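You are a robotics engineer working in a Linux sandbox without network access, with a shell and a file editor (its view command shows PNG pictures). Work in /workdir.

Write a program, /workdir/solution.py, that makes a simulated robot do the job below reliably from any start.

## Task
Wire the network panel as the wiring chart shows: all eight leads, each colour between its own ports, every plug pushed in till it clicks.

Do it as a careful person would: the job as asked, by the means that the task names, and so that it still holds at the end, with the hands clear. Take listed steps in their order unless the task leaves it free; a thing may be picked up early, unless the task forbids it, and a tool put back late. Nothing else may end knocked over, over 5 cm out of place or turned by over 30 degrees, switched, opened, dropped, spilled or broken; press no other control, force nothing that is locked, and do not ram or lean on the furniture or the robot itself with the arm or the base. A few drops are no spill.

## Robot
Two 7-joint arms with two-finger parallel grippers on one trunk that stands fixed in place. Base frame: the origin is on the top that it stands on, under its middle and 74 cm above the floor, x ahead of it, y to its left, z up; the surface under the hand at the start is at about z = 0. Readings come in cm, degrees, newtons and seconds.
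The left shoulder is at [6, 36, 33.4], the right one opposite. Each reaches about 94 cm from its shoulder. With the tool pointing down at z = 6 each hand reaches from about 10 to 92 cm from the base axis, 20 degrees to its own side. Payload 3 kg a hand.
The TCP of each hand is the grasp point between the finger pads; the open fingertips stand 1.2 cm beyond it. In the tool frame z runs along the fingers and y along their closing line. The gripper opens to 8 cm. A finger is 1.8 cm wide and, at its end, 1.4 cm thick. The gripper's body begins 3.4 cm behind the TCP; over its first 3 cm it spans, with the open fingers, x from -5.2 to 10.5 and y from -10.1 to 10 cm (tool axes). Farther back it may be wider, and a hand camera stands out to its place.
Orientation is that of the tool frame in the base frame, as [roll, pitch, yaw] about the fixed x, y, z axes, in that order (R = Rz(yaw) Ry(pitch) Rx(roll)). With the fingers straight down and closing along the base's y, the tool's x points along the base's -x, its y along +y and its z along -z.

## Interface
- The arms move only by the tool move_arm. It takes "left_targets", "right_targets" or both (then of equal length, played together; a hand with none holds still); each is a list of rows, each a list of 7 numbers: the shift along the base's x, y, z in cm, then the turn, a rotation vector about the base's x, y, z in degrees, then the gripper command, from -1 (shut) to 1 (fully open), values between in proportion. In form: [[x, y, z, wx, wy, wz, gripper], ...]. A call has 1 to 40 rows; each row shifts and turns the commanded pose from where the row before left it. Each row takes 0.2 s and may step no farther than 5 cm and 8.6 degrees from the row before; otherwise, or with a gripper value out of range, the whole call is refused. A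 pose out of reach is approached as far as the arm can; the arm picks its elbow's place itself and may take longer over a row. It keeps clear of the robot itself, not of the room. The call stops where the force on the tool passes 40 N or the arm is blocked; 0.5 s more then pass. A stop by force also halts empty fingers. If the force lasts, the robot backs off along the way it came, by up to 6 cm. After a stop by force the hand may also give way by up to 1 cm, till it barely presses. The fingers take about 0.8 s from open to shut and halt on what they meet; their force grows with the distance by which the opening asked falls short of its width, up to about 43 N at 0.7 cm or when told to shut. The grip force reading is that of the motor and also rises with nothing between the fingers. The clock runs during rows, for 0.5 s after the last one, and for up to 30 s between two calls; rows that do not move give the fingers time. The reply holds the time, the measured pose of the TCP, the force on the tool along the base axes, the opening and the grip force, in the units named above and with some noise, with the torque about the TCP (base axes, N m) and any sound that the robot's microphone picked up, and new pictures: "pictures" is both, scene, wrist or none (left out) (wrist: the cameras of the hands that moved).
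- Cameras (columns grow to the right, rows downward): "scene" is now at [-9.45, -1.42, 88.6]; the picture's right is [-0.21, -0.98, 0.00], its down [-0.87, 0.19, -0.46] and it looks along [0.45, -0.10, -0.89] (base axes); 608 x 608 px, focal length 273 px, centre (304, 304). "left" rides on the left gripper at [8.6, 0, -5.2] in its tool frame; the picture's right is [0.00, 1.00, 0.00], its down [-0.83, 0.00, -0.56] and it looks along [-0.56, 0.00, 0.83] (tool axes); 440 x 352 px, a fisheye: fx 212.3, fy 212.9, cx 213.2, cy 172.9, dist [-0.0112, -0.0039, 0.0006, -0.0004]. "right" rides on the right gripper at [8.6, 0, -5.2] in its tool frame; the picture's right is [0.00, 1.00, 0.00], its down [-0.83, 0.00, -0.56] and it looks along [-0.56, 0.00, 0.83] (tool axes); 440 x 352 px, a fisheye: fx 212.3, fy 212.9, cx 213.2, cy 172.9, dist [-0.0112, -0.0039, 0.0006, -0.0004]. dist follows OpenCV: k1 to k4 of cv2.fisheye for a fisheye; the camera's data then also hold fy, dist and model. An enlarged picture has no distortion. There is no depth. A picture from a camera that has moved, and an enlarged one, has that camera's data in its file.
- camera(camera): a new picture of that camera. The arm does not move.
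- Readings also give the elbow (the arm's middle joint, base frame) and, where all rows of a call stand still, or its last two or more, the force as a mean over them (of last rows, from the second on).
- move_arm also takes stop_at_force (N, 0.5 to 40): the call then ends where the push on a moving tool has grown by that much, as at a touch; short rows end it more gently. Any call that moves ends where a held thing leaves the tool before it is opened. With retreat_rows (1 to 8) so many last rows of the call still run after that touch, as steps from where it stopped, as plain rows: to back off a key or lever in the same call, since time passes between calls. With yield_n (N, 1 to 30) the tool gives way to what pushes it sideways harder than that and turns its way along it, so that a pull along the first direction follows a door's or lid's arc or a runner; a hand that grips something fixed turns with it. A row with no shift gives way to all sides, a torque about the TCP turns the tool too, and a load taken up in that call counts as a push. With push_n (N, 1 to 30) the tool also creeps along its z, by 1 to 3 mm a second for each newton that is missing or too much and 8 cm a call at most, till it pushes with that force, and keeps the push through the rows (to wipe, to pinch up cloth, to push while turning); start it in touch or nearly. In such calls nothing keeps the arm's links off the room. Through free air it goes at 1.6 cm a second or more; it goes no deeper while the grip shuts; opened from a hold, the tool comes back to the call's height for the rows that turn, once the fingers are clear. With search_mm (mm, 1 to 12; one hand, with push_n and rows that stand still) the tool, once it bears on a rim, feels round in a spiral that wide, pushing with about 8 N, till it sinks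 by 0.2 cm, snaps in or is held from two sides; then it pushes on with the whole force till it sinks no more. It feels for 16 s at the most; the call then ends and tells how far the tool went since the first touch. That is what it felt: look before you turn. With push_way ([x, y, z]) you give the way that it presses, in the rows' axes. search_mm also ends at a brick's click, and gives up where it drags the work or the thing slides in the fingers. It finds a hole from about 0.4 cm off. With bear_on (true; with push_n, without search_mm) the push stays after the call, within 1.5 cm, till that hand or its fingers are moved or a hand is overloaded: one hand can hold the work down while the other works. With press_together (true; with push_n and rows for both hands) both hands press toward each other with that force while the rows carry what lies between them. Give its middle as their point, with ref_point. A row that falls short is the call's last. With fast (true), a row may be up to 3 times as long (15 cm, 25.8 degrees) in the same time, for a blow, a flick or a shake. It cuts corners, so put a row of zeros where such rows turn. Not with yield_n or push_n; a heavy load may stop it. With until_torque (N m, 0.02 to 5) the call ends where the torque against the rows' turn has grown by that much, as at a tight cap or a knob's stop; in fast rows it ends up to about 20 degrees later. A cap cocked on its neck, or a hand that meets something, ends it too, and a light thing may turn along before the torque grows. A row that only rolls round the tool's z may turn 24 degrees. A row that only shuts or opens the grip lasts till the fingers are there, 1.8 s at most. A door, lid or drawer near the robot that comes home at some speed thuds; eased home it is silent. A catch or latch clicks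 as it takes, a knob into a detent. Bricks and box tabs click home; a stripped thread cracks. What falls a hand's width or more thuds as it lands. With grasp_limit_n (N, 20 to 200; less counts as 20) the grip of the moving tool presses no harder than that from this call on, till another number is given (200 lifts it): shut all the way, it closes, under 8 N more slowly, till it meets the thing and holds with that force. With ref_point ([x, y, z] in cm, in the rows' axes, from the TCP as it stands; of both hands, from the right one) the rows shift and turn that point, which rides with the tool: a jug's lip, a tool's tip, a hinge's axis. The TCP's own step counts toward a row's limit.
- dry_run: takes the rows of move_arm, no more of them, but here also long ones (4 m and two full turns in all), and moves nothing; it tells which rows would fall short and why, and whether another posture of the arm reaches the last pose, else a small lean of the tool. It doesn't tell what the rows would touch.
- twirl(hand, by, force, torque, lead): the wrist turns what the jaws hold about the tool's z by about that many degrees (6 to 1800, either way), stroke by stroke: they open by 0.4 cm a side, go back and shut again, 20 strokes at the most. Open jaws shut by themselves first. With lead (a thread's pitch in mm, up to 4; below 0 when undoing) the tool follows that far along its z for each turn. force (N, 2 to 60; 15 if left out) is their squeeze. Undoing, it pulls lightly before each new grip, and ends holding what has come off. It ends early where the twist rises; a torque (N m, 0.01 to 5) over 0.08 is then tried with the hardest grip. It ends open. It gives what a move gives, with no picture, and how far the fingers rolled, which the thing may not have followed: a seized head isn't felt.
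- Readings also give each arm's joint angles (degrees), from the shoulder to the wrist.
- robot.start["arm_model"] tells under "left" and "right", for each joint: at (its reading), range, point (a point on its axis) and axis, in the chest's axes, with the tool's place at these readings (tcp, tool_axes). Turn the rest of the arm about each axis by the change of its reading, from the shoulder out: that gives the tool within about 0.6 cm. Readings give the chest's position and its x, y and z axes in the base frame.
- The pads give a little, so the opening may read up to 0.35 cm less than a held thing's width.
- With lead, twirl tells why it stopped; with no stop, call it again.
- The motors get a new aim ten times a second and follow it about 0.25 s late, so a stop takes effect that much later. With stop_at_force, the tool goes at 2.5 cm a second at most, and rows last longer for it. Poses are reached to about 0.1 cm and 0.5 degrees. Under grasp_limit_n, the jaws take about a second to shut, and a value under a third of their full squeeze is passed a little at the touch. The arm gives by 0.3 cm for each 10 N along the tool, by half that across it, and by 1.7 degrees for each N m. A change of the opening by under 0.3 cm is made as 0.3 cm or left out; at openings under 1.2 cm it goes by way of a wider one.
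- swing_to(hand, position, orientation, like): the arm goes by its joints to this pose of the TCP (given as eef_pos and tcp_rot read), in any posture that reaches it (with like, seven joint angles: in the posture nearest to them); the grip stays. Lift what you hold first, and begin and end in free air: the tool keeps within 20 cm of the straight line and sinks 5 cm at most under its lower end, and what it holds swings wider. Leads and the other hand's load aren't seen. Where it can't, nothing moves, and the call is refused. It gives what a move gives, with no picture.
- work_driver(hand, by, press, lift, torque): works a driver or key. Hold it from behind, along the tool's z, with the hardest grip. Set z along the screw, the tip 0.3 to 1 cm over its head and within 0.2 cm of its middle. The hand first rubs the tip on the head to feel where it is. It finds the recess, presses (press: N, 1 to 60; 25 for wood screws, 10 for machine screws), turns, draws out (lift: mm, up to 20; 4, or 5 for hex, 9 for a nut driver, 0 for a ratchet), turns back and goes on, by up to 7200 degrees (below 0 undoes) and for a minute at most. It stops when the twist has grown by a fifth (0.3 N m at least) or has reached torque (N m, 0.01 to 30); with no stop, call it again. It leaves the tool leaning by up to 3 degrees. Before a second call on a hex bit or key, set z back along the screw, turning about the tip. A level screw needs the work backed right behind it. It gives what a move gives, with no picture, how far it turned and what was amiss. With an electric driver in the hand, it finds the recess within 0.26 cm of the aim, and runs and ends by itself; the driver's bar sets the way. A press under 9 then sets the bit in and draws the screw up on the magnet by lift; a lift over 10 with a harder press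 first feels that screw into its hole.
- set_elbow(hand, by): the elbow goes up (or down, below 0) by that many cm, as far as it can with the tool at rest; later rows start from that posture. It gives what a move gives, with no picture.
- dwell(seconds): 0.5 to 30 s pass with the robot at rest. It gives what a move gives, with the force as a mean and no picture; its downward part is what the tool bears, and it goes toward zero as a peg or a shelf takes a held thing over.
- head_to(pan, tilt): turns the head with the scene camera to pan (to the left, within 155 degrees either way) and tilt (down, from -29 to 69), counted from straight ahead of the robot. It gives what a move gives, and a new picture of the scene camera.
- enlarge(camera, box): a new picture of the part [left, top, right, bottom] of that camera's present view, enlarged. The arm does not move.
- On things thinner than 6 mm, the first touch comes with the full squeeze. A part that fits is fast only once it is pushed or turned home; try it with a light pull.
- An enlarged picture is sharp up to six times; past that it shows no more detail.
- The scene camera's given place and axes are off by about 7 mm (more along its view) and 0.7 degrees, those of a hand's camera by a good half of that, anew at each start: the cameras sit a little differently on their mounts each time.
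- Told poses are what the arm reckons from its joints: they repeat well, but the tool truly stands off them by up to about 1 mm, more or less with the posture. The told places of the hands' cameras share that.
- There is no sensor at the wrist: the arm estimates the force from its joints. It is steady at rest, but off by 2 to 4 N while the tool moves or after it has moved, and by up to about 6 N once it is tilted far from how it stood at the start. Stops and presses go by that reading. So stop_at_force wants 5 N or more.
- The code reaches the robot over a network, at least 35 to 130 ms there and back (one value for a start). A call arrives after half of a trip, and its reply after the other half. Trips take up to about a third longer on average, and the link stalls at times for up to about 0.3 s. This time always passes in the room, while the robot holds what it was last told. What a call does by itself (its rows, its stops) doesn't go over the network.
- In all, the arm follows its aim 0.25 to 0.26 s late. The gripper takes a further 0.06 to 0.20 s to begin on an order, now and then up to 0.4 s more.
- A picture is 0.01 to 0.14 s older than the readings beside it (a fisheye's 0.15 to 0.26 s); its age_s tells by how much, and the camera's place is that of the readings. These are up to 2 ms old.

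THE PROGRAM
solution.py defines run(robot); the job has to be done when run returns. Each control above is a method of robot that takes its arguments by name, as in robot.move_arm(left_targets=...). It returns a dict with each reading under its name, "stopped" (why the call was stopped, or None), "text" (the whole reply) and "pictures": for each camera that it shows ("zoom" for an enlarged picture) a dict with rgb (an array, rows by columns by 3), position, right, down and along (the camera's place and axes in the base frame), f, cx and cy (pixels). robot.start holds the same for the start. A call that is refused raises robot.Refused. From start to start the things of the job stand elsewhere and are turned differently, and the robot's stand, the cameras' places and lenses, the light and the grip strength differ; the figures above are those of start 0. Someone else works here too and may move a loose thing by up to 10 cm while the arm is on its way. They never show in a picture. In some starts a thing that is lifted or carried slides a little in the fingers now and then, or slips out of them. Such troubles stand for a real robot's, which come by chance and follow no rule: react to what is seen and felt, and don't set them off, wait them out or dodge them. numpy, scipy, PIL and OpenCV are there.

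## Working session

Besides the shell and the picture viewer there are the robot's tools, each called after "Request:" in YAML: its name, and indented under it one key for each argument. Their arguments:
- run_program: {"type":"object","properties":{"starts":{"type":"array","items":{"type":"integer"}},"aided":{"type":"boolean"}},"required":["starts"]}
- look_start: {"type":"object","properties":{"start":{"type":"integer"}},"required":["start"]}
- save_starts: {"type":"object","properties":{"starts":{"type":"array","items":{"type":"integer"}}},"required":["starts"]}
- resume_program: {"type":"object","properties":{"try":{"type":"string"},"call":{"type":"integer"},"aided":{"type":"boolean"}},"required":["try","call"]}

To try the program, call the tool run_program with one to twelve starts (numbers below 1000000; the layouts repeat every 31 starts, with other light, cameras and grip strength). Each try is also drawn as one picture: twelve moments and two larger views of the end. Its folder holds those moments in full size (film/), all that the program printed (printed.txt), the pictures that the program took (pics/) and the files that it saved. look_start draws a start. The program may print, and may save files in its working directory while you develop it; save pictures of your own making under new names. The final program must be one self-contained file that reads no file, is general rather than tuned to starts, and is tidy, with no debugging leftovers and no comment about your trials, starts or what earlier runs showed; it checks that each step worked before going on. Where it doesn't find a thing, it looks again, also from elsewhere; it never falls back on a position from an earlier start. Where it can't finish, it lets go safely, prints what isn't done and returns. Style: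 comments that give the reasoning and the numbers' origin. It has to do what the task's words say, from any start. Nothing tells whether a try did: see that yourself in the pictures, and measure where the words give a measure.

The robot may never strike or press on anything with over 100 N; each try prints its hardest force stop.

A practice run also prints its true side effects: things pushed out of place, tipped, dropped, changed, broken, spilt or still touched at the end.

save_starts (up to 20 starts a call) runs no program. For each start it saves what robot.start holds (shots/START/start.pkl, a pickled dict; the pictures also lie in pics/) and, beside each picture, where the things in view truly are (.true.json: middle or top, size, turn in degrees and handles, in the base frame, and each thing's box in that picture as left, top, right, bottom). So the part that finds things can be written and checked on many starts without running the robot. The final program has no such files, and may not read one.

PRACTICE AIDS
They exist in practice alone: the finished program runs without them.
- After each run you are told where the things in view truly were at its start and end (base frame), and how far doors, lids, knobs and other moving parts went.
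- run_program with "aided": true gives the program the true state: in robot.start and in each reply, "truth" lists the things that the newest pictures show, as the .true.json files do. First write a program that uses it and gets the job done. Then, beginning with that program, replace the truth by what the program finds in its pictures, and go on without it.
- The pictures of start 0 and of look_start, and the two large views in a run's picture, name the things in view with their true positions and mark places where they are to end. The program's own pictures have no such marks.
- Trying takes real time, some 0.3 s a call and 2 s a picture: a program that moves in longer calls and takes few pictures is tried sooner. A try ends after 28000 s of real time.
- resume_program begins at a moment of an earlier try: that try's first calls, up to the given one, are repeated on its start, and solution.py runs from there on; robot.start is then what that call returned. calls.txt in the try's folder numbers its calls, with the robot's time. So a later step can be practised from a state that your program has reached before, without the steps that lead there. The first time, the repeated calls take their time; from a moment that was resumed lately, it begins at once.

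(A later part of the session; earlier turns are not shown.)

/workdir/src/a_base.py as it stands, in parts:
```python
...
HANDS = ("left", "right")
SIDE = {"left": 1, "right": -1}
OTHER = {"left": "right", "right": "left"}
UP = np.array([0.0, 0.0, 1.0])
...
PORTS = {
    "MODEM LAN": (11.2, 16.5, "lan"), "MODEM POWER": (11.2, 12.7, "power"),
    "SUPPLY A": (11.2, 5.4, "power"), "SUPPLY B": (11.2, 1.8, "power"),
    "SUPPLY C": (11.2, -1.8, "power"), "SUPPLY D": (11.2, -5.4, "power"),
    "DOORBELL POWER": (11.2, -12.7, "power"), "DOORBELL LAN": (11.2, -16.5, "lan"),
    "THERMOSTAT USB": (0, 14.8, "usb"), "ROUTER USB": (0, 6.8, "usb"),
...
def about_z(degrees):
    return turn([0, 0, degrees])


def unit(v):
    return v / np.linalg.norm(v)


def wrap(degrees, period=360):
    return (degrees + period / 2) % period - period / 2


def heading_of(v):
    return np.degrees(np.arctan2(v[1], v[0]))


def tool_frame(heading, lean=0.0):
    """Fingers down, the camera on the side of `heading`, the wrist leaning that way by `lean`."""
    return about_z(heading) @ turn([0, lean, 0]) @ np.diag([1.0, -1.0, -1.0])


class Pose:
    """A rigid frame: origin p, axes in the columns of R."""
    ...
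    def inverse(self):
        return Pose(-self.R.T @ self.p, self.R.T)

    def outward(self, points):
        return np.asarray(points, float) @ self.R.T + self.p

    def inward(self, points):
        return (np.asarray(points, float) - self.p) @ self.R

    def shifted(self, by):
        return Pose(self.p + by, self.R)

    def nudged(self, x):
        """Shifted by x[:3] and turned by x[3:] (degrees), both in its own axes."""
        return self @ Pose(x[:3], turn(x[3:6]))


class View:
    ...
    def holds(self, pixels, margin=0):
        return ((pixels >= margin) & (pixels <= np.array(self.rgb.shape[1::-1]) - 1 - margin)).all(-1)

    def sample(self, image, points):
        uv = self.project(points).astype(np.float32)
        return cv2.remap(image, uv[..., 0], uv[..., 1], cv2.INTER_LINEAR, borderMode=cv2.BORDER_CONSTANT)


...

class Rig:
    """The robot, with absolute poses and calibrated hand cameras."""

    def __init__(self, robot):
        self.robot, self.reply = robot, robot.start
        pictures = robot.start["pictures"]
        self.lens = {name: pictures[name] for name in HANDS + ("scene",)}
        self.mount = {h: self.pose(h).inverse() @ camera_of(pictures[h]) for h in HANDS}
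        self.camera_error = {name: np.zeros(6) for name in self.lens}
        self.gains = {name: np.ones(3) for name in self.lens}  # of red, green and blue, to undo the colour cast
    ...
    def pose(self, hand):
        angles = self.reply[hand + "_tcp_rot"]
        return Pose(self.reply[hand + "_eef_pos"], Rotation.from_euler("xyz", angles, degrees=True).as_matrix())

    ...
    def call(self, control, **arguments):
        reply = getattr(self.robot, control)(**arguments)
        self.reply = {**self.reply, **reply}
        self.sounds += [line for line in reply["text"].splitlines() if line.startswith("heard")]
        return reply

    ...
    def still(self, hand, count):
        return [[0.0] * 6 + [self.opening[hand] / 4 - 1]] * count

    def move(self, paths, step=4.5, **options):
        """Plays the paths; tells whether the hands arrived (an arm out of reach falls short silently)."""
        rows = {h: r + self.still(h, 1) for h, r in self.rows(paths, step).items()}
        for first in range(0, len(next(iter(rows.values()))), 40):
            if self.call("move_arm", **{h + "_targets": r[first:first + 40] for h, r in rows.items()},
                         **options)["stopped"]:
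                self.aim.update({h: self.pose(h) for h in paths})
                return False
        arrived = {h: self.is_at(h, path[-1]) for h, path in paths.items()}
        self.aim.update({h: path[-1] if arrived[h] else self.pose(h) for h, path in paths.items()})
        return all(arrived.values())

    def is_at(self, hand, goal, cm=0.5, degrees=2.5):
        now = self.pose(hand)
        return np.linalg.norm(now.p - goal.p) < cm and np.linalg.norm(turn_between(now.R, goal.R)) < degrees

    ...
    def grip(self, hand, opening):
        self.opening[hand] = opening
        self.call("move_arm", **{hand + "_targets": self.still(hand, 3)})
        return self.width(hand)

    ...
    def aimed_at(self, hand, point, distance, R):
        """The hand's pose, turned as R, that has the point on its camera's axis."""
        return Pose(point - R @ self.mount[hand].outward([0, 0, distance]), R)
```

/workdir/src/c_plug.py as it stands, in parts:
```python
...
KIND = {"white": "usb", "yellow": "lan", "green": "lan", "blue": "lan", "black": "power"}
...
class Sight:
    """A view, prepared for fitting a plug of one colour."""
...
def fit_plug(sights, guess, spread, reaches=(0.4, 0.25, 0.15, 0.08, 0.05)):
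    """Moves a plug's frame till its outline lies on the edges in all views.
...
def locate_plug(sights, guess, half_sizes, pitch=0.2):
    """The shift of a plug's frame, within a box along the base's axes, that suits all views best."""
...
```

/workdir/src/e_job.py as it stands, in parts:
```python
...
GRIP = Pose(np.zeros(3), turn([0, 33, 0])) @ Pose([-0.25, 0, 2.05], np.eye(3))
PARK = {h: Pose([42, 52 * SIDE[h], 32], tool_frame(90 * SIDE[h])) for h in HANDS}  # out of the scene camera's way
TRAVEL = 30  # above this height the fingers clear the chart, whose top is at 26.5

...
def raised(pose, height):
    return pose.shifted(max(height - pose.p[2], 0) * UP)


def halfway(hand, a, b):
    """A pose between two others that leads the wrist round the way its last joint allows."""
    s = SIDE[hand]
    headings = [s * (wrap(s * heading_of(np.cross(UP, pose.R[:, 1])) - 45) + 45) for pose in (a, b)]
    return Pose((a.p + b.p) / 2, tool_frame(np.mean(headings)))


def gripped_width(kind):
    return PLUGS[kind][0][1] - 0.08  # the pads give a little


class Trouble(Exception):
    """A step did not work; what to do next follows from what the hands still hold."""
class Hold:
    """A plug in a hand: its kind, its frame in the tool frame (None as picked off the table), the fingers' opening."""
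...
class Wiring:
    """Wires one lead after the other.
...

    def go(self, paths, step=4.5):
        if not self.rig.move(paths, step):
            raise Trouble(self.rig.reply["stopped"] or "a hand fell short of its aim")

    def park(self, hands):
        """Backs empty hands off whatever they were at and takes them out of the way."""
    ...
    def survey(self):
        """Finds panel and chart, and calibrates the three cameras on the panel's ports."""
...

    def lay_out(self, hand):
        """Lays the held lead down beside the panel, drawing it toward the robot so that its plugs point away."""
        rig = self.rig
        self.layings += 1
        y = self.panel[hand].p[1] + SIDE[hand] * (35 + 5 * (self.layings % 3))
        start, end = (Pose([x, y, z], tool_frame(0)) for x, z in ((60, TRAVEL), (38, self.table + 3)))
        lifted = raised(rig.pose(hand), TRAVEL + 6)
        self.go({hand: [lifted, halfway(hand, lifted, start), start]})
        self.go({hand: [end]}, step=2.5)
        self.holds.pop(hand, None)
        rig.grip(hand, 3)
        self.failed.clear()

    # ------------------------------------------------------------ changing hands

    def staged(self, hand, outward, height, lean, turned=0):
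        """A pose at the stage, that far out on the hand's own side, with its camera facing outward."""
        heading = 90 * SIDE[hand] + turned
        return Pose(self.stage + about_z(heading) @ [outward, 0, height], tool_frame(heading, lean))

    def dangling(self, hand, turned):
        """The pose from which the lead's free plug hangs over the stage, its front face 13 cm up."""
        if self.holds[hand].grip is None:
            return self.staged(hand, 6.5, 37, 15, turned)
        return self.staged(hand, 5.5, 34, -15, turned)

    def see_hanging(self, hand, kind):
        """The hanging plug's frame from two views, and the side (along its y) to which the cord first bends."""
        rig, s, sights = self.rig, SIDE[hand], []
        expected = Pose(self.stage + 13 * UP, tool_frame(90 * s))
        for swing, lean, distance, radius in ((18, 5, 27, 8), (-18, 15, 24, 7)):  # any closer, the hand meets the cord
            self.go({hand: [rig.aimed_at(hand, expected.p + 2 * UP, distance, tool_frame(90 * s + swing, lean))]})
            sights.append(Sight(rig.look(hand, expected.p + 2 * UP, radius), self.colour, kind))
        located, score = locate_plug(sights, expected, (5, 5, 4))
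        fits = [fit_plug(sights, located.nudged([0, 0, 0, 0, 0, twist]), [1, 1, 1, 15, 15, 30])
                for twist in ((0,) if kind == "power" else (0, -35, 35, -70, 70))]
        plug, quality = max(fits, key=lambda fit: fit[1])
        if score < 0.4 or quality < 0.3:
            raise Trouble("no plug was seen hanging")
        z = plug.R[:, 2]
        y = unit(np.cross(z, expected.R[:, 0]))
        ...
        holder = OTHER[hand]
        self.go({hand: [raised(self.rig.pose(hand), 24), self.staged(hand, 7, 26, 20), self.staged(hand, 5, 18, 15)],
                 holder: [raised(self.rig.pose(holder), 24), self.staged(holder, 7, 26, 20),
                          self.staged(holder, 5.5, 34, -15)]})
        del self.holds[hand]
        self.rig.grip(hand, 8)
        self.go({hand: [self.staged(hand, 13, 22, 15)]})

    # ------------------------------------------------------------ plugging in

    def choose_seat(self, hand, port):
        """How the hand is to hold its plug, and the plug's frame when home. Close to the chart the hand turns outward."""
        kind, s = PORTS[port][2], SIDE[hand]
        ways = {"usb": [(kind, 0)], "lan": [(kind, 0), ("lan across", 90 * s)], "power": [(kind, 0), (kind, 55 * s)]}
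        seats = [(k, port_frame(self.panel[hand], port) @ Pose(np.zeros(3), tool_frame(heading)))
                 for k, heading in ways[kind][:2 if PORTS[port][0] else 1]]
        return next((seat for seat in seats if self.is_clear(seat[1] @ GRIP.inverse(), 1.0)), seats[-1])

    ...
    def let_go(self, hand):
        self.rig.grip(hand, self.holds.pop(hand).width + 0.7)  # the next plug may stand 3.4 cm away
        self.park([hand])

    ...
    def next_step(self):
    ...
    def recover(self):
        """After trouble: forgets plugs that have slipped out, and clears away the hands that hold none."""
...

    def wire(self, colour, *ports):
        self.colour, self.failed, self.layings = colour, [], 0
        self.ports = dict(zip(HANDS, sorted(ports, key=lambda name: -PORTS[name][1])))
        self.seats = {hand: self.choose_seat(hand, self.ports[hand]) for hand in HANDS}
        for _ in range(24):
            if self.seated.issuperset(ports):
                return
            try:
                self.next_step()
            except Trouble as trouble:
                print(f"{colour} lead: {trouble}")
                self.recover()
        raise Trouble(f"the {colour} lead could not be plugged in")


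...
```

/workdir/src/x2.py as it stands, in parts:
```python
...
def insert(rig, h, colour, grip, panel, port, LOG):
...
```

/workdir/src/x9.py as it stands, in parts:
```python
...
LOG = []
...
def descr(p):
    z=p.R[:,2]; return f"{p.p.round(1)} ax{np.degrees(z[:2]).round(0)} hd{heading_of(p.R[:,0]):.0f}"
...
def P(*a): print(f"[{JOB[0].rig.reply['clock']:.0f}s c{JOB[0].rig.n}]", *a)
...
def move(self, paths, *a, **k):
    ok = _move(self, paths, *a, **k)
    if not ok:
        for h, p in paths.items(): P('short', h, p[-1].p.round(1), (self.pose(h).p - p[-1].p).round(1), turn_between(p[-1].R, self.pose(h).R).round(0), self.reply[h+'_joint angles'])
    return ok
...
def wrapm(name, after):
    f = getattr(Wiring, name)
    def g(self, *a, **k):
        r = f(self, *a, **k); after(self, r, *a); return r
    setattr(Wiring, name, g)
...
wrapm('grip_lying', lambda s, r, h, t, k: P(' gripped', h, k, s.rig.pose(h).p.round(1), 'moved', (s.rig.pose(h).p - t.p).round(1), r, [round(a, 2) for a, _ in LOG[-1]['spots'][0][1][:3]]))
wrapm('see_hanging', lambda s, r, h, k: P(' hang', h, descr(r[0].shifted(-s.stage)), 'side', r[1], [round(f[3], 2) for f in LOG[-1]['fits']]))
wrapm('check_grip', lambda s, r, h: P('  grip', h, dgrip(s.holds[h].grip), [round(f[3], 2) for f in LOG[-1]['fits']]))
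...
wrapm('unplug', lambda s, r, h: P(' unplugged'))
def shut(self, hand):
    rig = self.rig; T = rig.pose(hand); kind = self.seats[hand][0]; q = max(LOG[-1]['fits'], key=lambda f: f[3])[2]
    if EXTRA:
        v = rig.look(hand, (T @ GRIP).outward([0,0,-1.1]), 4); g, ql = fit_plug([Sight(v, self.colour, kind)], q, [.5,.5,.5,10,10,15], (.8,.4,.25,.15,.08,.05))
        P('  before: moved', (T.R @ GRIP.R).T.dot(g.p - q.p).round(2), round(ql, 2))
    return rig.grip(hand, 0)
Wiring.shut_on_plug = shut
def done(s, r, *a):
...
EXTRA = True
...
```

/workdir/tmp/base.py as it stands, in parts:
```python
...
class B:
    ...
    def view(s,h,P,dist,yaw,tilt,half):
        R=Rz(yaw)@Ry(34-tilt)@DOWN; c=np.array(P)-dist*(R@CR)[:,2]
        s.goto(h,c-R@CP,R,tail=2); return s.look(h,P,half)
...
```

View /workdir/tmp/a.png

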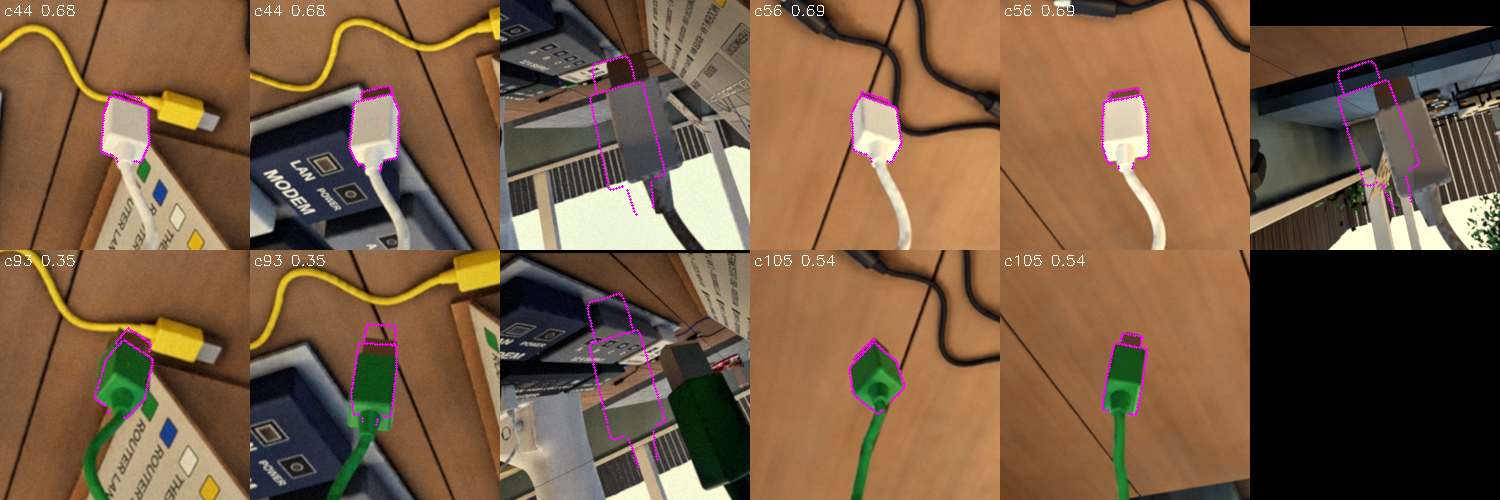

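```bash
cd /workdir && python - <<'E'
import re
p='src/a_base.py'; s=open(p).read()
old=s[s.index("    def move(self, paths, step=4.5, **options):"):s.index("    def is_at(self")]
new='''    def move(self, paths, step=4.5, gently=False, **options):
        """Plays the paths; tells whether the hands arrived (an arm out of reach falls short silently)."""
        rows = {h: (eased(r) if gently else r) + self.still(h, 1) for h, r in self.rows(paths, step).items()}
        for first in range(0, len(next(iter(rows.values()))), 40):
            if self.call("move_arm", **{h + "_targets": r[first:first + 40] for h, r in rows.items()},
                         **options)["stopped"]:
                self.aim.update({h: self.pose(h) for h in paths})
                return False
        arrived = {h: self.is_at(h, path[-1]) for h, path in paths.items()}
        self.aim.update({h: path[-1] if arrived[h] else self.pose(h) for h, path in paths.items()})
        return all(arrived.values())

'''
s=s.replace(old,new)
s=s.replace('''class Rig:
    """The robot, with''','''def eased(rows):
    """The rows with each shift spread over a second: a hanging lead's period, so that it is not set swinging."""
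    out = np.pad(np.array(rows), ((2, 2), (0, 0)))
    out[:, :3] = np.column_stack([np.convolve(shifts, np.ones(5) / 5) for shifts in np.array(rows).T[:3]])
    out[:, 6] = rows[0][6]
    return out.tolist()


class Rig:
    """The robot, with''')
open(p,'w').write(s)

p='src/e_job.py'; s=open(p).read()
s=s.replace('''    def go(self, paths, step=4.5):
        if not self.rig.move(paths, step):''','''    def go(self, paths, step=4.5, gently=False):
        if not self.rig.move(paths, step, gently):''')
s=s.replace("Pose([42, 52 * SIDE[h], 32]","Pose([46, 52 * SIDE[h], 32]")
old=s[s.index("    def lay_out(self, hand):"):s.index("    # ------------------------------------------------------------ plugging in")]
new='''    def lay_out(self, hand):
        """Lays the held lead down beside the panel, moving ahead as it sinks so that the cord trails behind."""
        rig, s = self.rig, SIDE[hand]
        self.layings += 1
        y = self.panel[hand].p[1] + s * (35 + 5 * (self.layings % 3))
        start, end = (Pose([x, y, z], tool_frame(20 * s)) for x, z in ((34, TRAVEL), (54, self.table + 3.6)))
        lifted = raised(rig.pose(hand), TRAVEL + 6)
        self.go({hand: [lifted, halfway(hand, lifted, start), start]}, gently=True)
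        self.go({hand: [end]}, step=2.5)
        self.holds.pop(hand, None)
        rig.grip(hand, 3)
        self.failed.clear()

    # ------------------------------------------------------------ changing hands

    def staged(self, hand, outward, height, lean):
        """A pose at the stage, that far out on the hand's own side, with its camera facing outward."""
        return Pose(self.stage + [0, SIDE[hand] * outward, height], tool_frame(90 * SIDE[hand], lean))

    def dangling(self, hand):
        """The pose from which the lead's free plug hangs over the stage, its front face 13 cm up."""
        return self.staged(hand, 6.5, 37, 15) if self.holds[hand].grip is None else self.staged(hand, 5.5, 34, -15)

    def dangle(self, holder):
        """Lets the lead hang over the stage, and brings the other hand near."""
        rig, hand = self.rig, OTHER[holder]
        now, goal, ready = rig.pose(holder), self.dangling(holder), self.staged(hand, 16, 30, 5)
        rig.opening[hand] = 8
        if np.linalg.norm(now.p - goal.p) > 15:
            # Drawn back as it rises, the lead peels off the table instead of dragging across the others.
            lifted = raised(now, 42).shifted(-8 * np.cross(UP, now.R[:, 1]) * (self.holds[holder].grip is None))
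            self.go({holder: [raised(now, 8), raised(now, 8), lifted]}, gently=True)
            self.go({holder: [halfway(holder, lifted, raised(goal, 42)), goal],
                     hand: [halfway(hand, rig.aim[hand], ready), ready]}, gently=True)
        elif not rig.is_at(holder, goal):
            self.go({holder: [now, goal], hand: [halfway(hand, rig.aim[hand], ready), ready]}, gently=True)
        elif np.linalg.norm(rig.pose(hand).p - ready.p) > 15:
            self.go({hand: [halfway(hand, rig.aim[hand], ready), ready]})

    def see_hanging(self, hand):
        """The hanging plug's frame, and the views that show it. Two views agree only once it has stopped swinging."""
        rig, s, kind = self.rig, SIDE[hand], KIND[self.colour]
        expected = Pose(self.stage + 13 * UP, tool_frame(90 * s))
        stations = [rig.aimed_at(hand, expected.p + 2 * UP, distance, tool_frame(90 * s + swing, lean))
                    for swing, lean, distance in ((18, 5, 27), (-18, 15, 24))]  # any closer, the hand meets the cord
        sights, last = [], None
        for look in range(6):
            self.go({hand: [stations[look % 2]]})
            sights = sights[-1:] + [Sight(rig.look(hand, expected.p + 2 * UP, 7.5), self.colour, kind)]
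            if look == 0:
                continue
            located, score = locate_plug(sights, expected, (5, 5, 4))
            fits = [fit_plug(sights, located.nudged([0, 0, 0, 0, 0, twist]), [1, 1, 1, 15, 15, 30])
                    for twist in ((0,) if kind == "power" else (0, -30, 30, -60, 60, 90))]
            plug, quality = max(fits, key=lambda fit: fit[1])
            # A plug at rest fits to 0.6 or more, a swinging one to about 0.35; against a poor background it fits less.
            steady = last is not None and np.linalg.norm(plug.p - last.p) < 0.25
            if score > 0.4 and quality > (0.3 if steady else 0.58):
                return plug, sights
            last = plug
        raise Trouble("no plug was seen hanging still")

    def facing(self, hand, plug):
        """The plug's frame as this hand is to hold it, of those that its shape allows the one that faces the hand most."""
        kind, z = self.seats[hand][0], plug.R[:, 2]
        y = unit(np.cross(z, [0, SIDE[hand], 0]))
        if kind != "power":  # a round plug has no twist; a flat one is the same after half a turn
            across = plug.R[:, 0 if kind == "lan across" else 1]
            y = across if across @ y > 0 else -across
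        return Pose(plug.p, np.column_stack([np.cross(y, z), y, z]))

    def take_hanging(self, hand):
        """Lets the other hand dangle the lead over the stage, and grips the plug that hangs down."""
        rig, holder, kind = self.rig, OTHER[hand], self.seats[hand][0]
        self.dangle(holder)
        seen, sights = self.see_hanging(hand)
        plug = self.facing(hand, seen)
        side = cord_side(sights, plug)
        # Where the plug's faces are turned too far, the holder turns the lead about the plug, by preference
        # toward the front. The hands would meet at that if they did not lean away from each other.
        twist = wrap(heading_of(plug.R[:, 0]) - 90 * SIDE[hand], 180)
        by = 0 if abs(twist) < 25 else wrap(20 * SIDE[holder] - twist, 180) - 20 * SIDE[holder]
        turns = [Pose(plug.p, about_z(a)) @ Pose(-plug.p, np.eye(3)) for a in np.linspace(0, by, 8)]
        circle = [t @ rig.aim[holder] for t in turns]
        plug = self.facing(hand, turns[-1] @ seen)
        if abs(by) > 45:
            side = 1 if plug.inward(circle[-1].p)[1] > 0 else -1
        # The block behind the fingers would push the cord, and with it the plug, ahead of it. Rolled by
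        # 16 degrees and coming in 2.2 cm to one side, it passes beside the cord; the pads then right the plug.
        pivot = Pose([0, 0, -1.75], np.eye(3))
        tool = plug @ pivot.nudged([0, 0, 0, -16 * side, 0, 0]) @ pivot.inverse() @ GRIP.inverse()
        aside = tool.shifted(-2.2 * side * plug.R[:, 1])
        self.go({hand: [aside.shifted(6 * plug.R[:, 0])]})
        if by:
            self.go({holder: circle + circle[-1:] * 6}, step=1, gently=True)
        self.go({hand: [aside, tool, tool]}, step=1.7)
        width = self.shut_on_plug(hand)
        if abs(width - gripped_width(kind)) > 0.12:
            rig.grip(hand, 8)
            self.go({hand: [aside, aside.shifted(6 * plug.R[:, 0]), self.staged(hand, 16, 22, 25)]}, step=3)
            raise Trouble(f"the fingers closed to {width} cm")
        self.holds[hand] = Hold(kind, GRIP, width)
        self.go({hand: [tool.shifted(2 * UP), self.staged(hand, 7, 26, 20)],
                 holder: [circle[0].shifted([0, SIDE[holder], -2]), self.staged(holder, 7, 26, 20)]})

    def shut_on_plug(self, hand):
        return self.rig.grip(hand, 0)

    def hand_over(self, hand):
        """Leaves the lead to the other hand, letting go where the plug has hardly any way to fall."""
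        holder = OTHER[hand]
        self.go({hand: [raised(self.rig.pose(hand), 24), self.staged(hand, 7, 26, 20), self.staged(hand, 5, 18, 15)],
                 holder: [raised(self.rig.pose(holder), 24), self.staged(holder, 7, 26, 20), self.dangling(holder)]})
        del self.holds[hand]
        self.rig.grip(hand, 8)
        self.go({hand: [self.staged(hand, 13, 22, 15)]})

'''
s=s.replace(old,new)
old=s[s.index("    def wire(self, colour, *ports):"):]
new='''    def put_down(self):
        """Empties the hands without letting the lead fall."""
        if self.seated.intersection(self.ports.values()):
            for hand in list(self.holds):
                self.let_go(hand)
        if len(self.holds) == 2:
            self.hand_over(min(HANDS, key=lambda h: self.holds[h].fit_to_plug))
        for hand in list(self.holds):
            self.park([OTHER[hand]])
            self.lay_out(hand)

    def wire(self, colour, *ports):
        self.colour, self.failed, self.layings = colour, [], 0
        self.ports = dict(zip(HANDS, sorted(ports, key=lambda name: -PORTS[name][1])))
        self.seats = {hand: self.choose_seat(hand, self.ports[hand]) for hand in HANDS}
        troubles = in_a_row = 0
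        while not self.seated.issuperset(ports) and troubles < MOST_TROUBLES:
            try:
                if in_a_row >= 3 and self.holds:  # what failed so often is better begun afresh
                    self.put_down()
                else:
                    self.next_step()
                in_a_row = 0
            except Trouble as trouble:
                print(f"{colour} lead: {trouble}")
                troubles, in_a_row = troubles + 1, in_a_row + 1
                self.recover()
        if not self.seated.issuperset(ports):
            raise Trouble(f"the {colour} lead could not be plugged in")


def run(robot):
    job = Wiring(robot)
    try:
        job.survey()
        for lead in CHART:
            job.wire(*lead)
    except Trouble as trouble:
        print(trouble)
    missing = [name for name in PORTS if name not in job.seated]
    print("not plugged in: " + ", ".join(missing) if missing else "all eight leads are plugged in")
'''
s=s.replace(old,new)
s=s.replace("TRAVEL = 30 ","MOST_TROUBLES = 6\nTRAVEL = 30 ")
open(p,'w').write(s)

p='src/c_plug.py'; s=open(p).read()
s+='''

def cord_side(sights, plug):
    """To which side along a plug's y its cord first bends: the cords keep their waves, 1.1 cm out at 3 cm from the boot."""
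    above = np.arange(4.6, 6.3, 0.2)

    def on_cord(side, x):
        points = plug.outward(np.column_stack([x + 0 * above, side * 1.15 * np.sin((above - 3.6) * 0.58), -above]))
        return np.min([sight.view.sample(sight.like, points[None]) for sight in sights], axis=0).mean()
    return max((1, -1), key=lambda side: max(on_cord(side, x) for x in (-0.6, -0.3, 0, 0.3)))
'''
open(p,'w').write(s)

p='src/x9.py'; s=open(p).read()
s=s.replace("""wrapm('see_hanging', lambda s, r, h, k: P(' hang', h, descr(r[0].shifted(-s.stage)), 'side', r[1], [round(f[3], 2) for f in LOG[-1]['fits']]))""",
"""def hang(s, r, h):
    qs = []
    for e in LOG[::-1]:
        if e['tag'] != 'see_hanging' or not e['fits']: break
        qs.insert(0, round(max(f[3] for f in e['fits']), 2))
    P(' hang', h, descr(r[0].shifted(-s.stage)), qs, [round(f[3], 2) for f in LOG[-1]['fits']])
wrapm('see_hanging', hang)
_side = cord_side
def cord_side(sights, plug):
    r = _side(sights, plug); LOG[-1]['side'] = r; return r""")
s=s.replace("""        for h, p in paths.items(): P('short',""","""        P('  text:', ' | '.join(l for l in self.reply['text'].splitlines() if not l.startswith(('left_', 'right_', 'clock', 'chest', 'head')))[:420])
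        for h, p in paths.items(): P('short',""")
old=s[s.index("def shut(self, hand):"):s.index("Wiring.shut_on_plug = shut")]
new='''def shut(self, hand):
    rig = self.rig; T = rig.pose(hand); side = LOG[-1].get('side')
    if EXTRA: rig.look(hand, (T @ GRIP).outward([0,0,-1.1]), 4)
    w = rig.grip(hand, 0); P('  shut', w, 'side', side); return w
'''
s=s.replace(old,new)
open(p,'w').write(s)
E
cat > src/x5.py <<'E'
CHART = [CHART[i] for i in (3, 4, 7)]
E
./mk src/x5.py; grep -n "def halfway" -A6 solution.py
```

```text
640:def halfway(hand, a, b):
641-    """A pose between two others that leads the wrist round the way its last joint allows."""
642-    s = SIDE[hand]
643-    headings = [s * (wrap(s * heading_of(np.cross(UP, pose.R[:, 1])) - 45) + 45) for pose in (a, b)]
644-    return Pose((a.p + b.p) / 2, tool_frame(np.mean(headings)))
645-
646-
```

```bash
cd /workdir && python - <<'E'
p='src/e_job.py'; s=open(p).read()
old=s[s.index("def halfway(hand, a, b):"):s.index("def gripped_width(kind):")]
new='''def halfway(hand, a, b):
    """A pose between two others that leads the wrist round the way its last joint allows."""
    s, middle = SIDE[hand], (a.p + b.p) / 2

    def bearing(point):  # from the shoulder
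        return heading_of(point - [6, 36 * s, 0])
    # That joint turns the camera outward from the arm's bearing by 135 degrees, give or take 164.
    twists = [wrap(s * (heading_of(np.cross(UP, pose.R[:, 1])) - bearing(pose.p)) - 135) + 135 for pose in (a, b)]
    return Pose(middle, tool_frame(bearing(middle) + s * np.mean(twists)))


'''
s=s.replace(old,new); open(p,'w').write(s)
E
echo "CHART = CHART[3:]" > src/x5.py; ./mk src/x5.py
```

```text
(no output)
```

Request:
run_program:
  starts: [7,3,5]

```text
start 7: the program ran to its end; ended at 565 s after 319 calls; force stops 0; side effects: none; picture: runs/019_start7/film.png
truly, at the start (base frame, cm): yellow network lead middle [39.2, 11.6, 0.2]; yellow network plug middle [26.8, 11.8, 0.7], turned -91.0 degrees; yellow network plug middle [51.6, 11.4, 0.7], turned -91.0 degrees; white usb lead middle [30.5, 16.3, 0.2]; white usb plug middle [18.4, 15.2, 0.5], turned -84.0 degrees; white usb plug middle [42.6, 17.5, 0.5], turned -84.0 degrees; black power lead middle [31.7, 22.2, 0.2]; black power plug middle [19.4, 22.8, 0.6], turned -93.0 degrees; black power plug middle [43.8, 21.4, 0.6], turned -93.0 degrees; black power lead middle [38.8, 26.8, 0.2]; black power plug middle [26.6, 28.2, 0.6], turned -97.0 degrees; black power plug middle [50.9, 25.3, 0.6], turned -97.0 degrees; blue network lead middle [34.8, -38.3, 0.2]; blue network plug middle [22.4, -38.7, 0.7], turned -88.0 degrees; blue network plug middle [47.1, -37.8, 0.7], turned -88.0 degrees; green network lead middle [46.8, -39.5, 0.2]
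truly, at the end (base frame, cm): yellow network lead middle [39.2, 11.6, 0.2]; yellow network plug middle [26.8, 11.8, 0.7], turned -91.0 degrees; yellow network plug middle [51.6, 11.4, 0.7], turned -91.0 degrees; white usb lead middle [30.5, 16.3, 0.2]; white usb plug middle [18.4, 15.2, 0.5], turned -84.0 degrees; white usb plug middle [42.6, 17.5, 0.5], turned -84.0 degrees; black power lead middle [44.7, -14.8, 6.4]; black power plug middle [35.5, -16.2, 4.1], turned 87.0 degrees; black power plug middle [43.1, -10.8, 4.7], turned -18.0 degrees; black power lead middle [49.8, -56.8, 2.4]; black power plug middle [52.2, -53.1, 1.1], turned -172.0 degrees; black power plug middle [39.3, -56.8, 1.0], turned -125.0 degrees; blue network lead middle [38.8, -23.4, 8.5]; blue network plug middle [32.5, -17.4, 4.5], turned 98.0 degrees; blue network plug middle [45.2, -29.0, 4.5], turned 96.0 degrees; green network lead middle [46.8, -39.6, 0.2]
ss 20  off [-0.1   0.02] depth 0.97 [-0.3 -0.3  0. ] SNAP
[352s c189]   text: left joints allow a turn about the tool's z of: [140.0, -220.0]
[352s c189] short left [46. 52. 32.] [-0.1  0.1 -0.9] [ 0. -0. -0.] [44.0, -39.7, -59.7, 140.1, -37.0, 67.3, -83.1]
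[354s c190] swing left
[354s c191] == SUPPLY C left power 62
[354s c191] == LOCK HUB POWER right power 7
[365s c199]  gripped right power [ 34.8 -45.8   1.3] moved [-1.  -0.1 -0.3] 1.05 [0.71, 0.58, 0.52]
[369s c200]   text: right joints allow a turn about the tool's z of: [170.0, -280.0]
[369s c200] short right [ 41.8 -49.8  42. ] [-0.2 -0.2 -0.4] [0. 0. 0.] [-29.5, -32.0, 6.8, 137.1, 3.4, 75.1, 5.1]
black lead: a hand fell short of its aim
[381s c208]  hang left [-0.2  0.4 13.7] ax[-3. -3.] hd125 [0.5, 0.65] [0.65]
[387s c212]   shut 1.09 side -1
[398s c220]  hang right [-0.5  0.2 12.7] ax[-2.  7.] hd-91 [0.84] [0.84]
[404s c224]   shut 1.09 side -1
[412s c228]   grip right a33.3 tcp[ 0.36  0.   -2.29] [0.5, 0.15, 0.5]
[415s c230]    press 20  off [ 0.1  -0.02] depth 0.92 [ 0.6 -0.8  1.2] SNAP
[422s c232]   text: right joints allow a turn about the tool's z of: [210.0, -150.0]
[422s c232] short right [ 46. -52.  32.] [-0.2 -0.1 -0.5] [ 0. -0. -0.] [-125.6, 53.8, 115.1, 138.0, -48.3, 77.8, -73.8]
[427s c233] swing right
[430s c234] heard: pop
[430s c235]   grip left a33.2 tcp[ 0.42  0.   -2.15] [0.42, 0.2, 0.18]
[434s c237]    press 20  off [-0.01  0.04] depth 0.93 [ 0.2  0.6 -0.2] SNAP
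[441s c239]   text: left joints allow a turn about the tool's z of: [90.0, -280.0]
[441s c239] short left [46. 52. 32.] [-0.1  0.2 -1. ] [ 0. -0. -0.] [-48.5, -20.9, 25.3, 142.1, 10.3, 57.2, -120.3]
[443s c240] swing left
[443s c241] == MODEM POWER left power 7
[443s c241] == SUPPLY A right power 7
[455s c249]  gripped right power [ 53.1 -58.7   1.7] moved [-3.6 -2.2  0.1] 1.05 [0.75, 0.56, 0.55]
black lead: no plug was seen hanging still
black lead: no plug was seen hanging still
black lead: no plug was seen hanging still
[520s c295]  laid out
black lead: it does not lie where it seemed to
[546s c310]  gripped right power [ 49.8 -57.7   1.6] moved [ 2.   1.3 -0. ] 0.23 [0.52, 0.48, 0.45]
black lead: the fingers closed to 0.23 cm
black lead: there is no room to grip it
the black lead could not be plugged in
not plugged in: MODEM LAN, MODEM POWER, SUPPLY A, SUPPLY D, DOORBELL POWER, THERMOSTAT USB, ROUTER USB, ROUTER WAN, ROUTER LAN 2, LOCK HUB LAN
[565s c318] wall 1551 {'move_arm': 1347, 'enlarge': 130, 'swing_to': 30}

start 3: the program ran to its end; ended at 329 s after 190 calls; force stops 0; side effects: np black4 lead b is still touched; picture: runs/019_start3/film.png
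truly, at the start (base frame, cm): yellow network lead middle [35.7, 11.7, 0.3]; yellow network plug middle [23.3, 11.7, 0.7], turned -91.0 degrees; yellow network plug middle [48.1, 11.6, 0.7], turned -90.0 degrees; white usb lead middle [25.3, 12.5, 0.2]; white usb plug middle [13.6, 8.9, 0.5], turned -73.0 degrees; white usb plug middle [36.9, 16.0, 0.5], turned -73.0 degrees; black power lead middle [46.2, 22.0, 0.2]; black power plug middle [33.9, 21.1, 0.6], turned -86.0 degrees; black power plug middle [58.3, 22.8, 0.6], turned -86.0 degrees; black power lead middle [33.5, 24.8, 0.2]; black power plug middle [21.6, 21.8, 0.6], turned -76.0 degrees; black power plug middle [45.3, 27.7, 0.6], turned -76.0 degrees; blue network lead middle [36.5, -37.1, 0.5]; blue network plug middle [24.5, -37.3, 0.7], turned -84.0 degrees; blue network plug middle [48.6, -37.9, 0.7], turned -95.0 degrees; green network lead middle [40.3, -40.8, 0.5]
truly, at the end (base frame, cm): yellow network lead middle [35.8, 11.7, 0.3]; yellow network plug middle [23.3, 11.7, 0.7], turned -91.0 degrees; yellow network plug middle [48.1, 11.6, 0.7], turned -91.0 degrees; white usb lead middle [25.3, 12.5, 0.2]; white usb plug middle [13.6, 8.9, 0.5], turned -73.0 degrees; white usb plug middle [36.9, 16.0, 0.5], turned -73.0 degrees; black power lead middle [46.2, 22.0, 0.2]; black power plug middle [33.9, 21.1, 0.6], turned -86.0 degrees; black power plug middle [58.3, 22.8, 0.6], turned -86.0 degrees; black power lead middle [33.5, 24.8, 0.2]; black power plug middle [21.6, 21.8, 0.6], turned -76.0 degrees; black power plug middle [45.3, 27.7, 0.6], turned -76.0 degrees; blue network lead middle [37.7, -22.7, 9.3]; blue network plug middle [33.0, -16.4, 4.5], turned 95.0 degrees; blue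 network plug middle [45.0, -28.7, 4.5], turned -86.0 degrees; green network lead middle [43.8, 21.4, 0.6]
ess 20  off [0.02 0.01] depth 0.04 [-0.5  0.1 -0.1] 
[107s c64]    press 20 search off [-0.24 -0.14] depth 1.34 [ 0.4 -0.1  0. ] SNAP
[117s c68]   grip right a32.8 tcp[ 0.33  0.   -2.37] [0.64, 0.05, 0.63]
[121s c70]    press 20  off [-0.06  0.1 ] depth 0.06 [-1.2 -0.8  0.1] 
[128s c71]    press 20 search off [ 0.02 -0.21] depth 1.31 [ 0.3  1.  -0.6] SNAP
[136s c74] swing right
[136s c75] == SUPPLY B left power 4
[136s c75] == ROUTER POWER right power 3
[147s c83]  gripped right power [ 45.4 -45.    1.8] moved [-1.3  0.7  0.3] 1.06 [0.63, 0.56, 0.32]
[159s c89]  hang left [-0.1 -0.4 12.7] ax[-3. -5.] hd88 [0.67] [0.67]
[165s c93]   shut 1.11 side -1
[176s c101]  hang right [-0.6  0.5 13.5] ax[-5.  6.] hd-92 [0.88] [0.88]
[182s c105]   shut 1.09 side -1
[189s c109]   grip right a33.1 tcp[ 0.44  0.   -2.48] [0.29, 0.25, 0.31]
[193s c111]    press 20  off [-0.03 -0.08] depth 1.0 [-0.2 -0.7  0.1] SNAP
[200s c113]   text: right joints allow a turn about the tool's z of: [210.0, -150.0]
[200s c113] short right [ 46. -52.  32.] [-0.1 -0.1 -0.6] [0. 1. 0.] [-124.1, 54.6, 114.3, 137.3, -48.9, 79.2, -73.5]
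[205s c114] swing right
black lead: the plug sits too deep in the fingers
[224s c122] heard: pop
[224s c122]  unplugged
black lead: no plug was seen hanging still
[249s c138] swing left
black lead: no plug was seen hanging still
[267s c153] swing left
black lead: no plug was seen hanging still
[285s c168] swing left
[295s c171]  laid out
black lead: it does not lie where it seemed to
[319s c186]  gripped right power [ 42.2 -53.3   1.5] moved [-0.5  0.3 -0.1] 1.05 [0.79, 0.72, 0.51]
[327s c188]   text: right hand out of reach, approached as far as the arm can: row 14 (row 14: joint 2, 7 at its end (1 is at the shoulder); short by 1.5 cm and 7.0 degrees) | left joints allow a turn about the tool's z of: [150.0, -270.0] | right joints allow a turn about the tool's z of: [360.0, 0.0]
[327s c188] short right [44.  10.4 37. ] [ -6.7 -45.2   5.1] [  -2.   22. -170.] [103.9, -98.8, -39.6, 137.1, -54.0, 129.1, -208.6]
[327s c188] short left [44.  32.9 30. ] [ 1.3 12.8  1.3] [ 5. -0.  1.] [13.4, -26.5, -25.9, 146.0, -13.3, 58.7, -92.5]
black lead: a hand fell short of its aim
the black lead could not be plugged in
not plugged in: MODEM LAN, MODEM POWER, SUPPLY A, SUPPLY B, SUPPLY C, SUPPLY D, DOORBELL POWER, THERMOSTAT USB, ROUTER USB, ROUTER WAN, ROUTER POWER, ROUTER LAN 2, LOCK HUB POWER, LOCK HUB LAN
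[328s c189] wall 912 {'move_arm': 762, 'enlarge': 105, 'swing_to': 32}

start 5: the program ran to its end; ended at 435 s after 296 calls; force stops 3, the hardest at 40 N; side effects: none; picture: runs/019_start5/film.png
truly, at the start (base frame, cm): yellow network lead middle [36.3, 29.9, 0.6]; yellow network plug middle [24.1, 32.0, 0.7], turned -99.0 degrees; yellow network plug middle [48.6, 28.1, 0.7], turned -99.0 degrees; white usb lead middle [45.1, 32.4, 0.2]; white usb plug middle [33.1, 30.5, 0.5], turned -81.0 degrees; white usb plug middle [57.2, 34.3, 0.5], turned -81.0 degrees; black power lead middle [32.1, 37.8, 0.7]; black power plug middle [20.5, 33.7, 0.6], turned 107.0 degrees; black power plug middle [42.8, 43.3, 0.6], turned 122.0 degrees; black power lead middle [35.2, 42.3, 0.2]; black power plug middle [23.1, 44.4, 0.6], turned -97.0 degrees; black power plug middle [47.2, 39.6, 0.6], turned -104.0 degrees; blue network lead middle [42.9, -23.7, 0.2]; blue network plug middle [30.5, -24.0, 0.7], turned -89.0 degrees; blue network plug middle [55.2, -23.4, 0.7], turned -89.0 degrees; green network lead middle [32.6, -26.3, 0.2]
truly, at the end (base frame, cm): yellow network lead middle [36.3, 29.9, 0.6]; yellow network plug middle [24.2, 32.0, 0.7], turned -99.0 degrees; yellow network plug middle [48.6, 28.1, 0.7], turned -99.0 degrees; white usb lead middle [45.1, 32.4, 0.2]; white usb plug middle [33.1, 30.5, 0.5], turned -81.0 degrees; white usb plug middle [57.2, 34.3, 0.5], turned -81.0 degrees; black power lead middle [30.2, 40.9, 0.7]; black power plug middle [20.5, 33.4, 0.6], turned 125.0 degrees; black power plug middle [40.2, 48.1, 0.6], turned 122.0 degrees; black power lead middle [48.9, 45.2, 1.8]; black power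 plug middle [57.6, 52.0, 0.8], turned 131.0 degrees; black power plug middle [37.3, 45.4, 0.7], turned 85.0 degrees; blue network lead middle [39.1, -7.9, 9.2]; blue network plug middle [33.8, -1.9, 4.5], turned 97.0 degrees; blue network plug middle [46.4, -13.7, 4.5], turned -84.0 degrees; green network lead middle [32.6, -26.4, 0.2]
[27.0, 37.0, 1.0]}
[370s c245] no reach {'left': [27.0, 37.0, 1.0]}
[370s c246] no reach {'right': [27.0, 37.0, 1.0]}
[382s c252] STOP stopped in row 1 (left hand): the force on the tool passed its limit at 40 N (the readings are from after the 
[382s c252]  gripped left None [33.7 53.4  1.2] moved [1.2 0.2 0.1] 0.0 [0.98, 0.96, 0.86]
black lead: the fingers closed to 0.0 cm
[383s c253] STOP stopped in row 1 (left hand): the force on the tool passed its limit at 40 N (the readings are from after the 
[389s c255] swing left
[389s c258] no reach {'left': [32.0, 39.0, 2.0]}
[389s c259] no reach {'right': [32.0, 39.0, 2.0]}
[389s c260] no reach {'left': [29.0, 40.0, 2.0]}
[389s c261] no reach {'right': [29.0, 40.0, 2.0]}
[389s c262] no reach {'left': [26.0, 50.0, 2.0]}
[389s c263] no reach {'right': [26.0, 50.0, 2.0]}
[389s c264] no reach {'left': [27.0, 37.0, 1.0]}
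[389s c265] no reach {'right': [27.0, 37.0, 1.0]}
[389s c266] no reach {'left': [27.0, 37.0, 1.0]}
[389s c267] no reach {'right': [27.0, 37.0, 1.0]}
[389s c268] no reach {'left': [30.0, 53.0, 1.0]}
[389s c269] no reach {'right': [30.0, 53.0, 1.0]}
[400s c274] STOP stopped in row 4 (left hand): the force on the tool passed its limit at 40 N (the readings are from after the 
[400s c274]   text: left joints allow a turn about the tool's z of: [230.0, -220.0] | stops so far: 3, the hardest at 40 N | stopped in row 4 (left hand): the force on the tool passed its limit at 40 N (the readings are from after the stop); the commanded pose is now the measured one
[400s c274] short left [30.1 53.4  1.1] [0.  0.  0.1] [-0.  0. -0.] [-15.8, 19.9, -3.0, 160.0, 78.9, 1.1, -103.6]
[402s c275]  gripped left None [30.2 53.4  1.2] moved [0.3 0.3 0.1] 0.24 [0.92, 0.88, 0.86]
[415s c278]  laid out
[421s c280] swing left
[421s c283] no reach {'left': [32.0, 40.0, 2.0]}
[421s c284] no reach {'right': [32.0, 40.0, 2.0]}
[421s c285] no reach {'left': [29.0, 41.0, 2.0]}
[421s c286] no reach {'right': [29.0, 41.0, 2.0]}
[421s c287] no reach {'left': [27.0, 39.0, 2.0]}
[421s c288] no reach {'right': [27.0, 39.0, 2.0]}
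[421s c289] no reach {'left': [32.0, 41.0, 1.0]}
[421s c290] no reach {'right': [32.0, 41.0, 1.0]}
black lead: there is no room to grip it
[435s c295] swing left
the black lead could not be plugged in
not plugged in: MODEM LAN, MODEM POWER, SUPPLY A, SUPPLY D, DOORBELL POWER, THERMOSTAT USB, ROUTER USB, ROUTER WAN, ROUTER LAN 2, LOCK HUB LAN
[435s c295] wall 1152 {'move_arm': 872, 'enlarge': 102, 'swing_to': 56}
```

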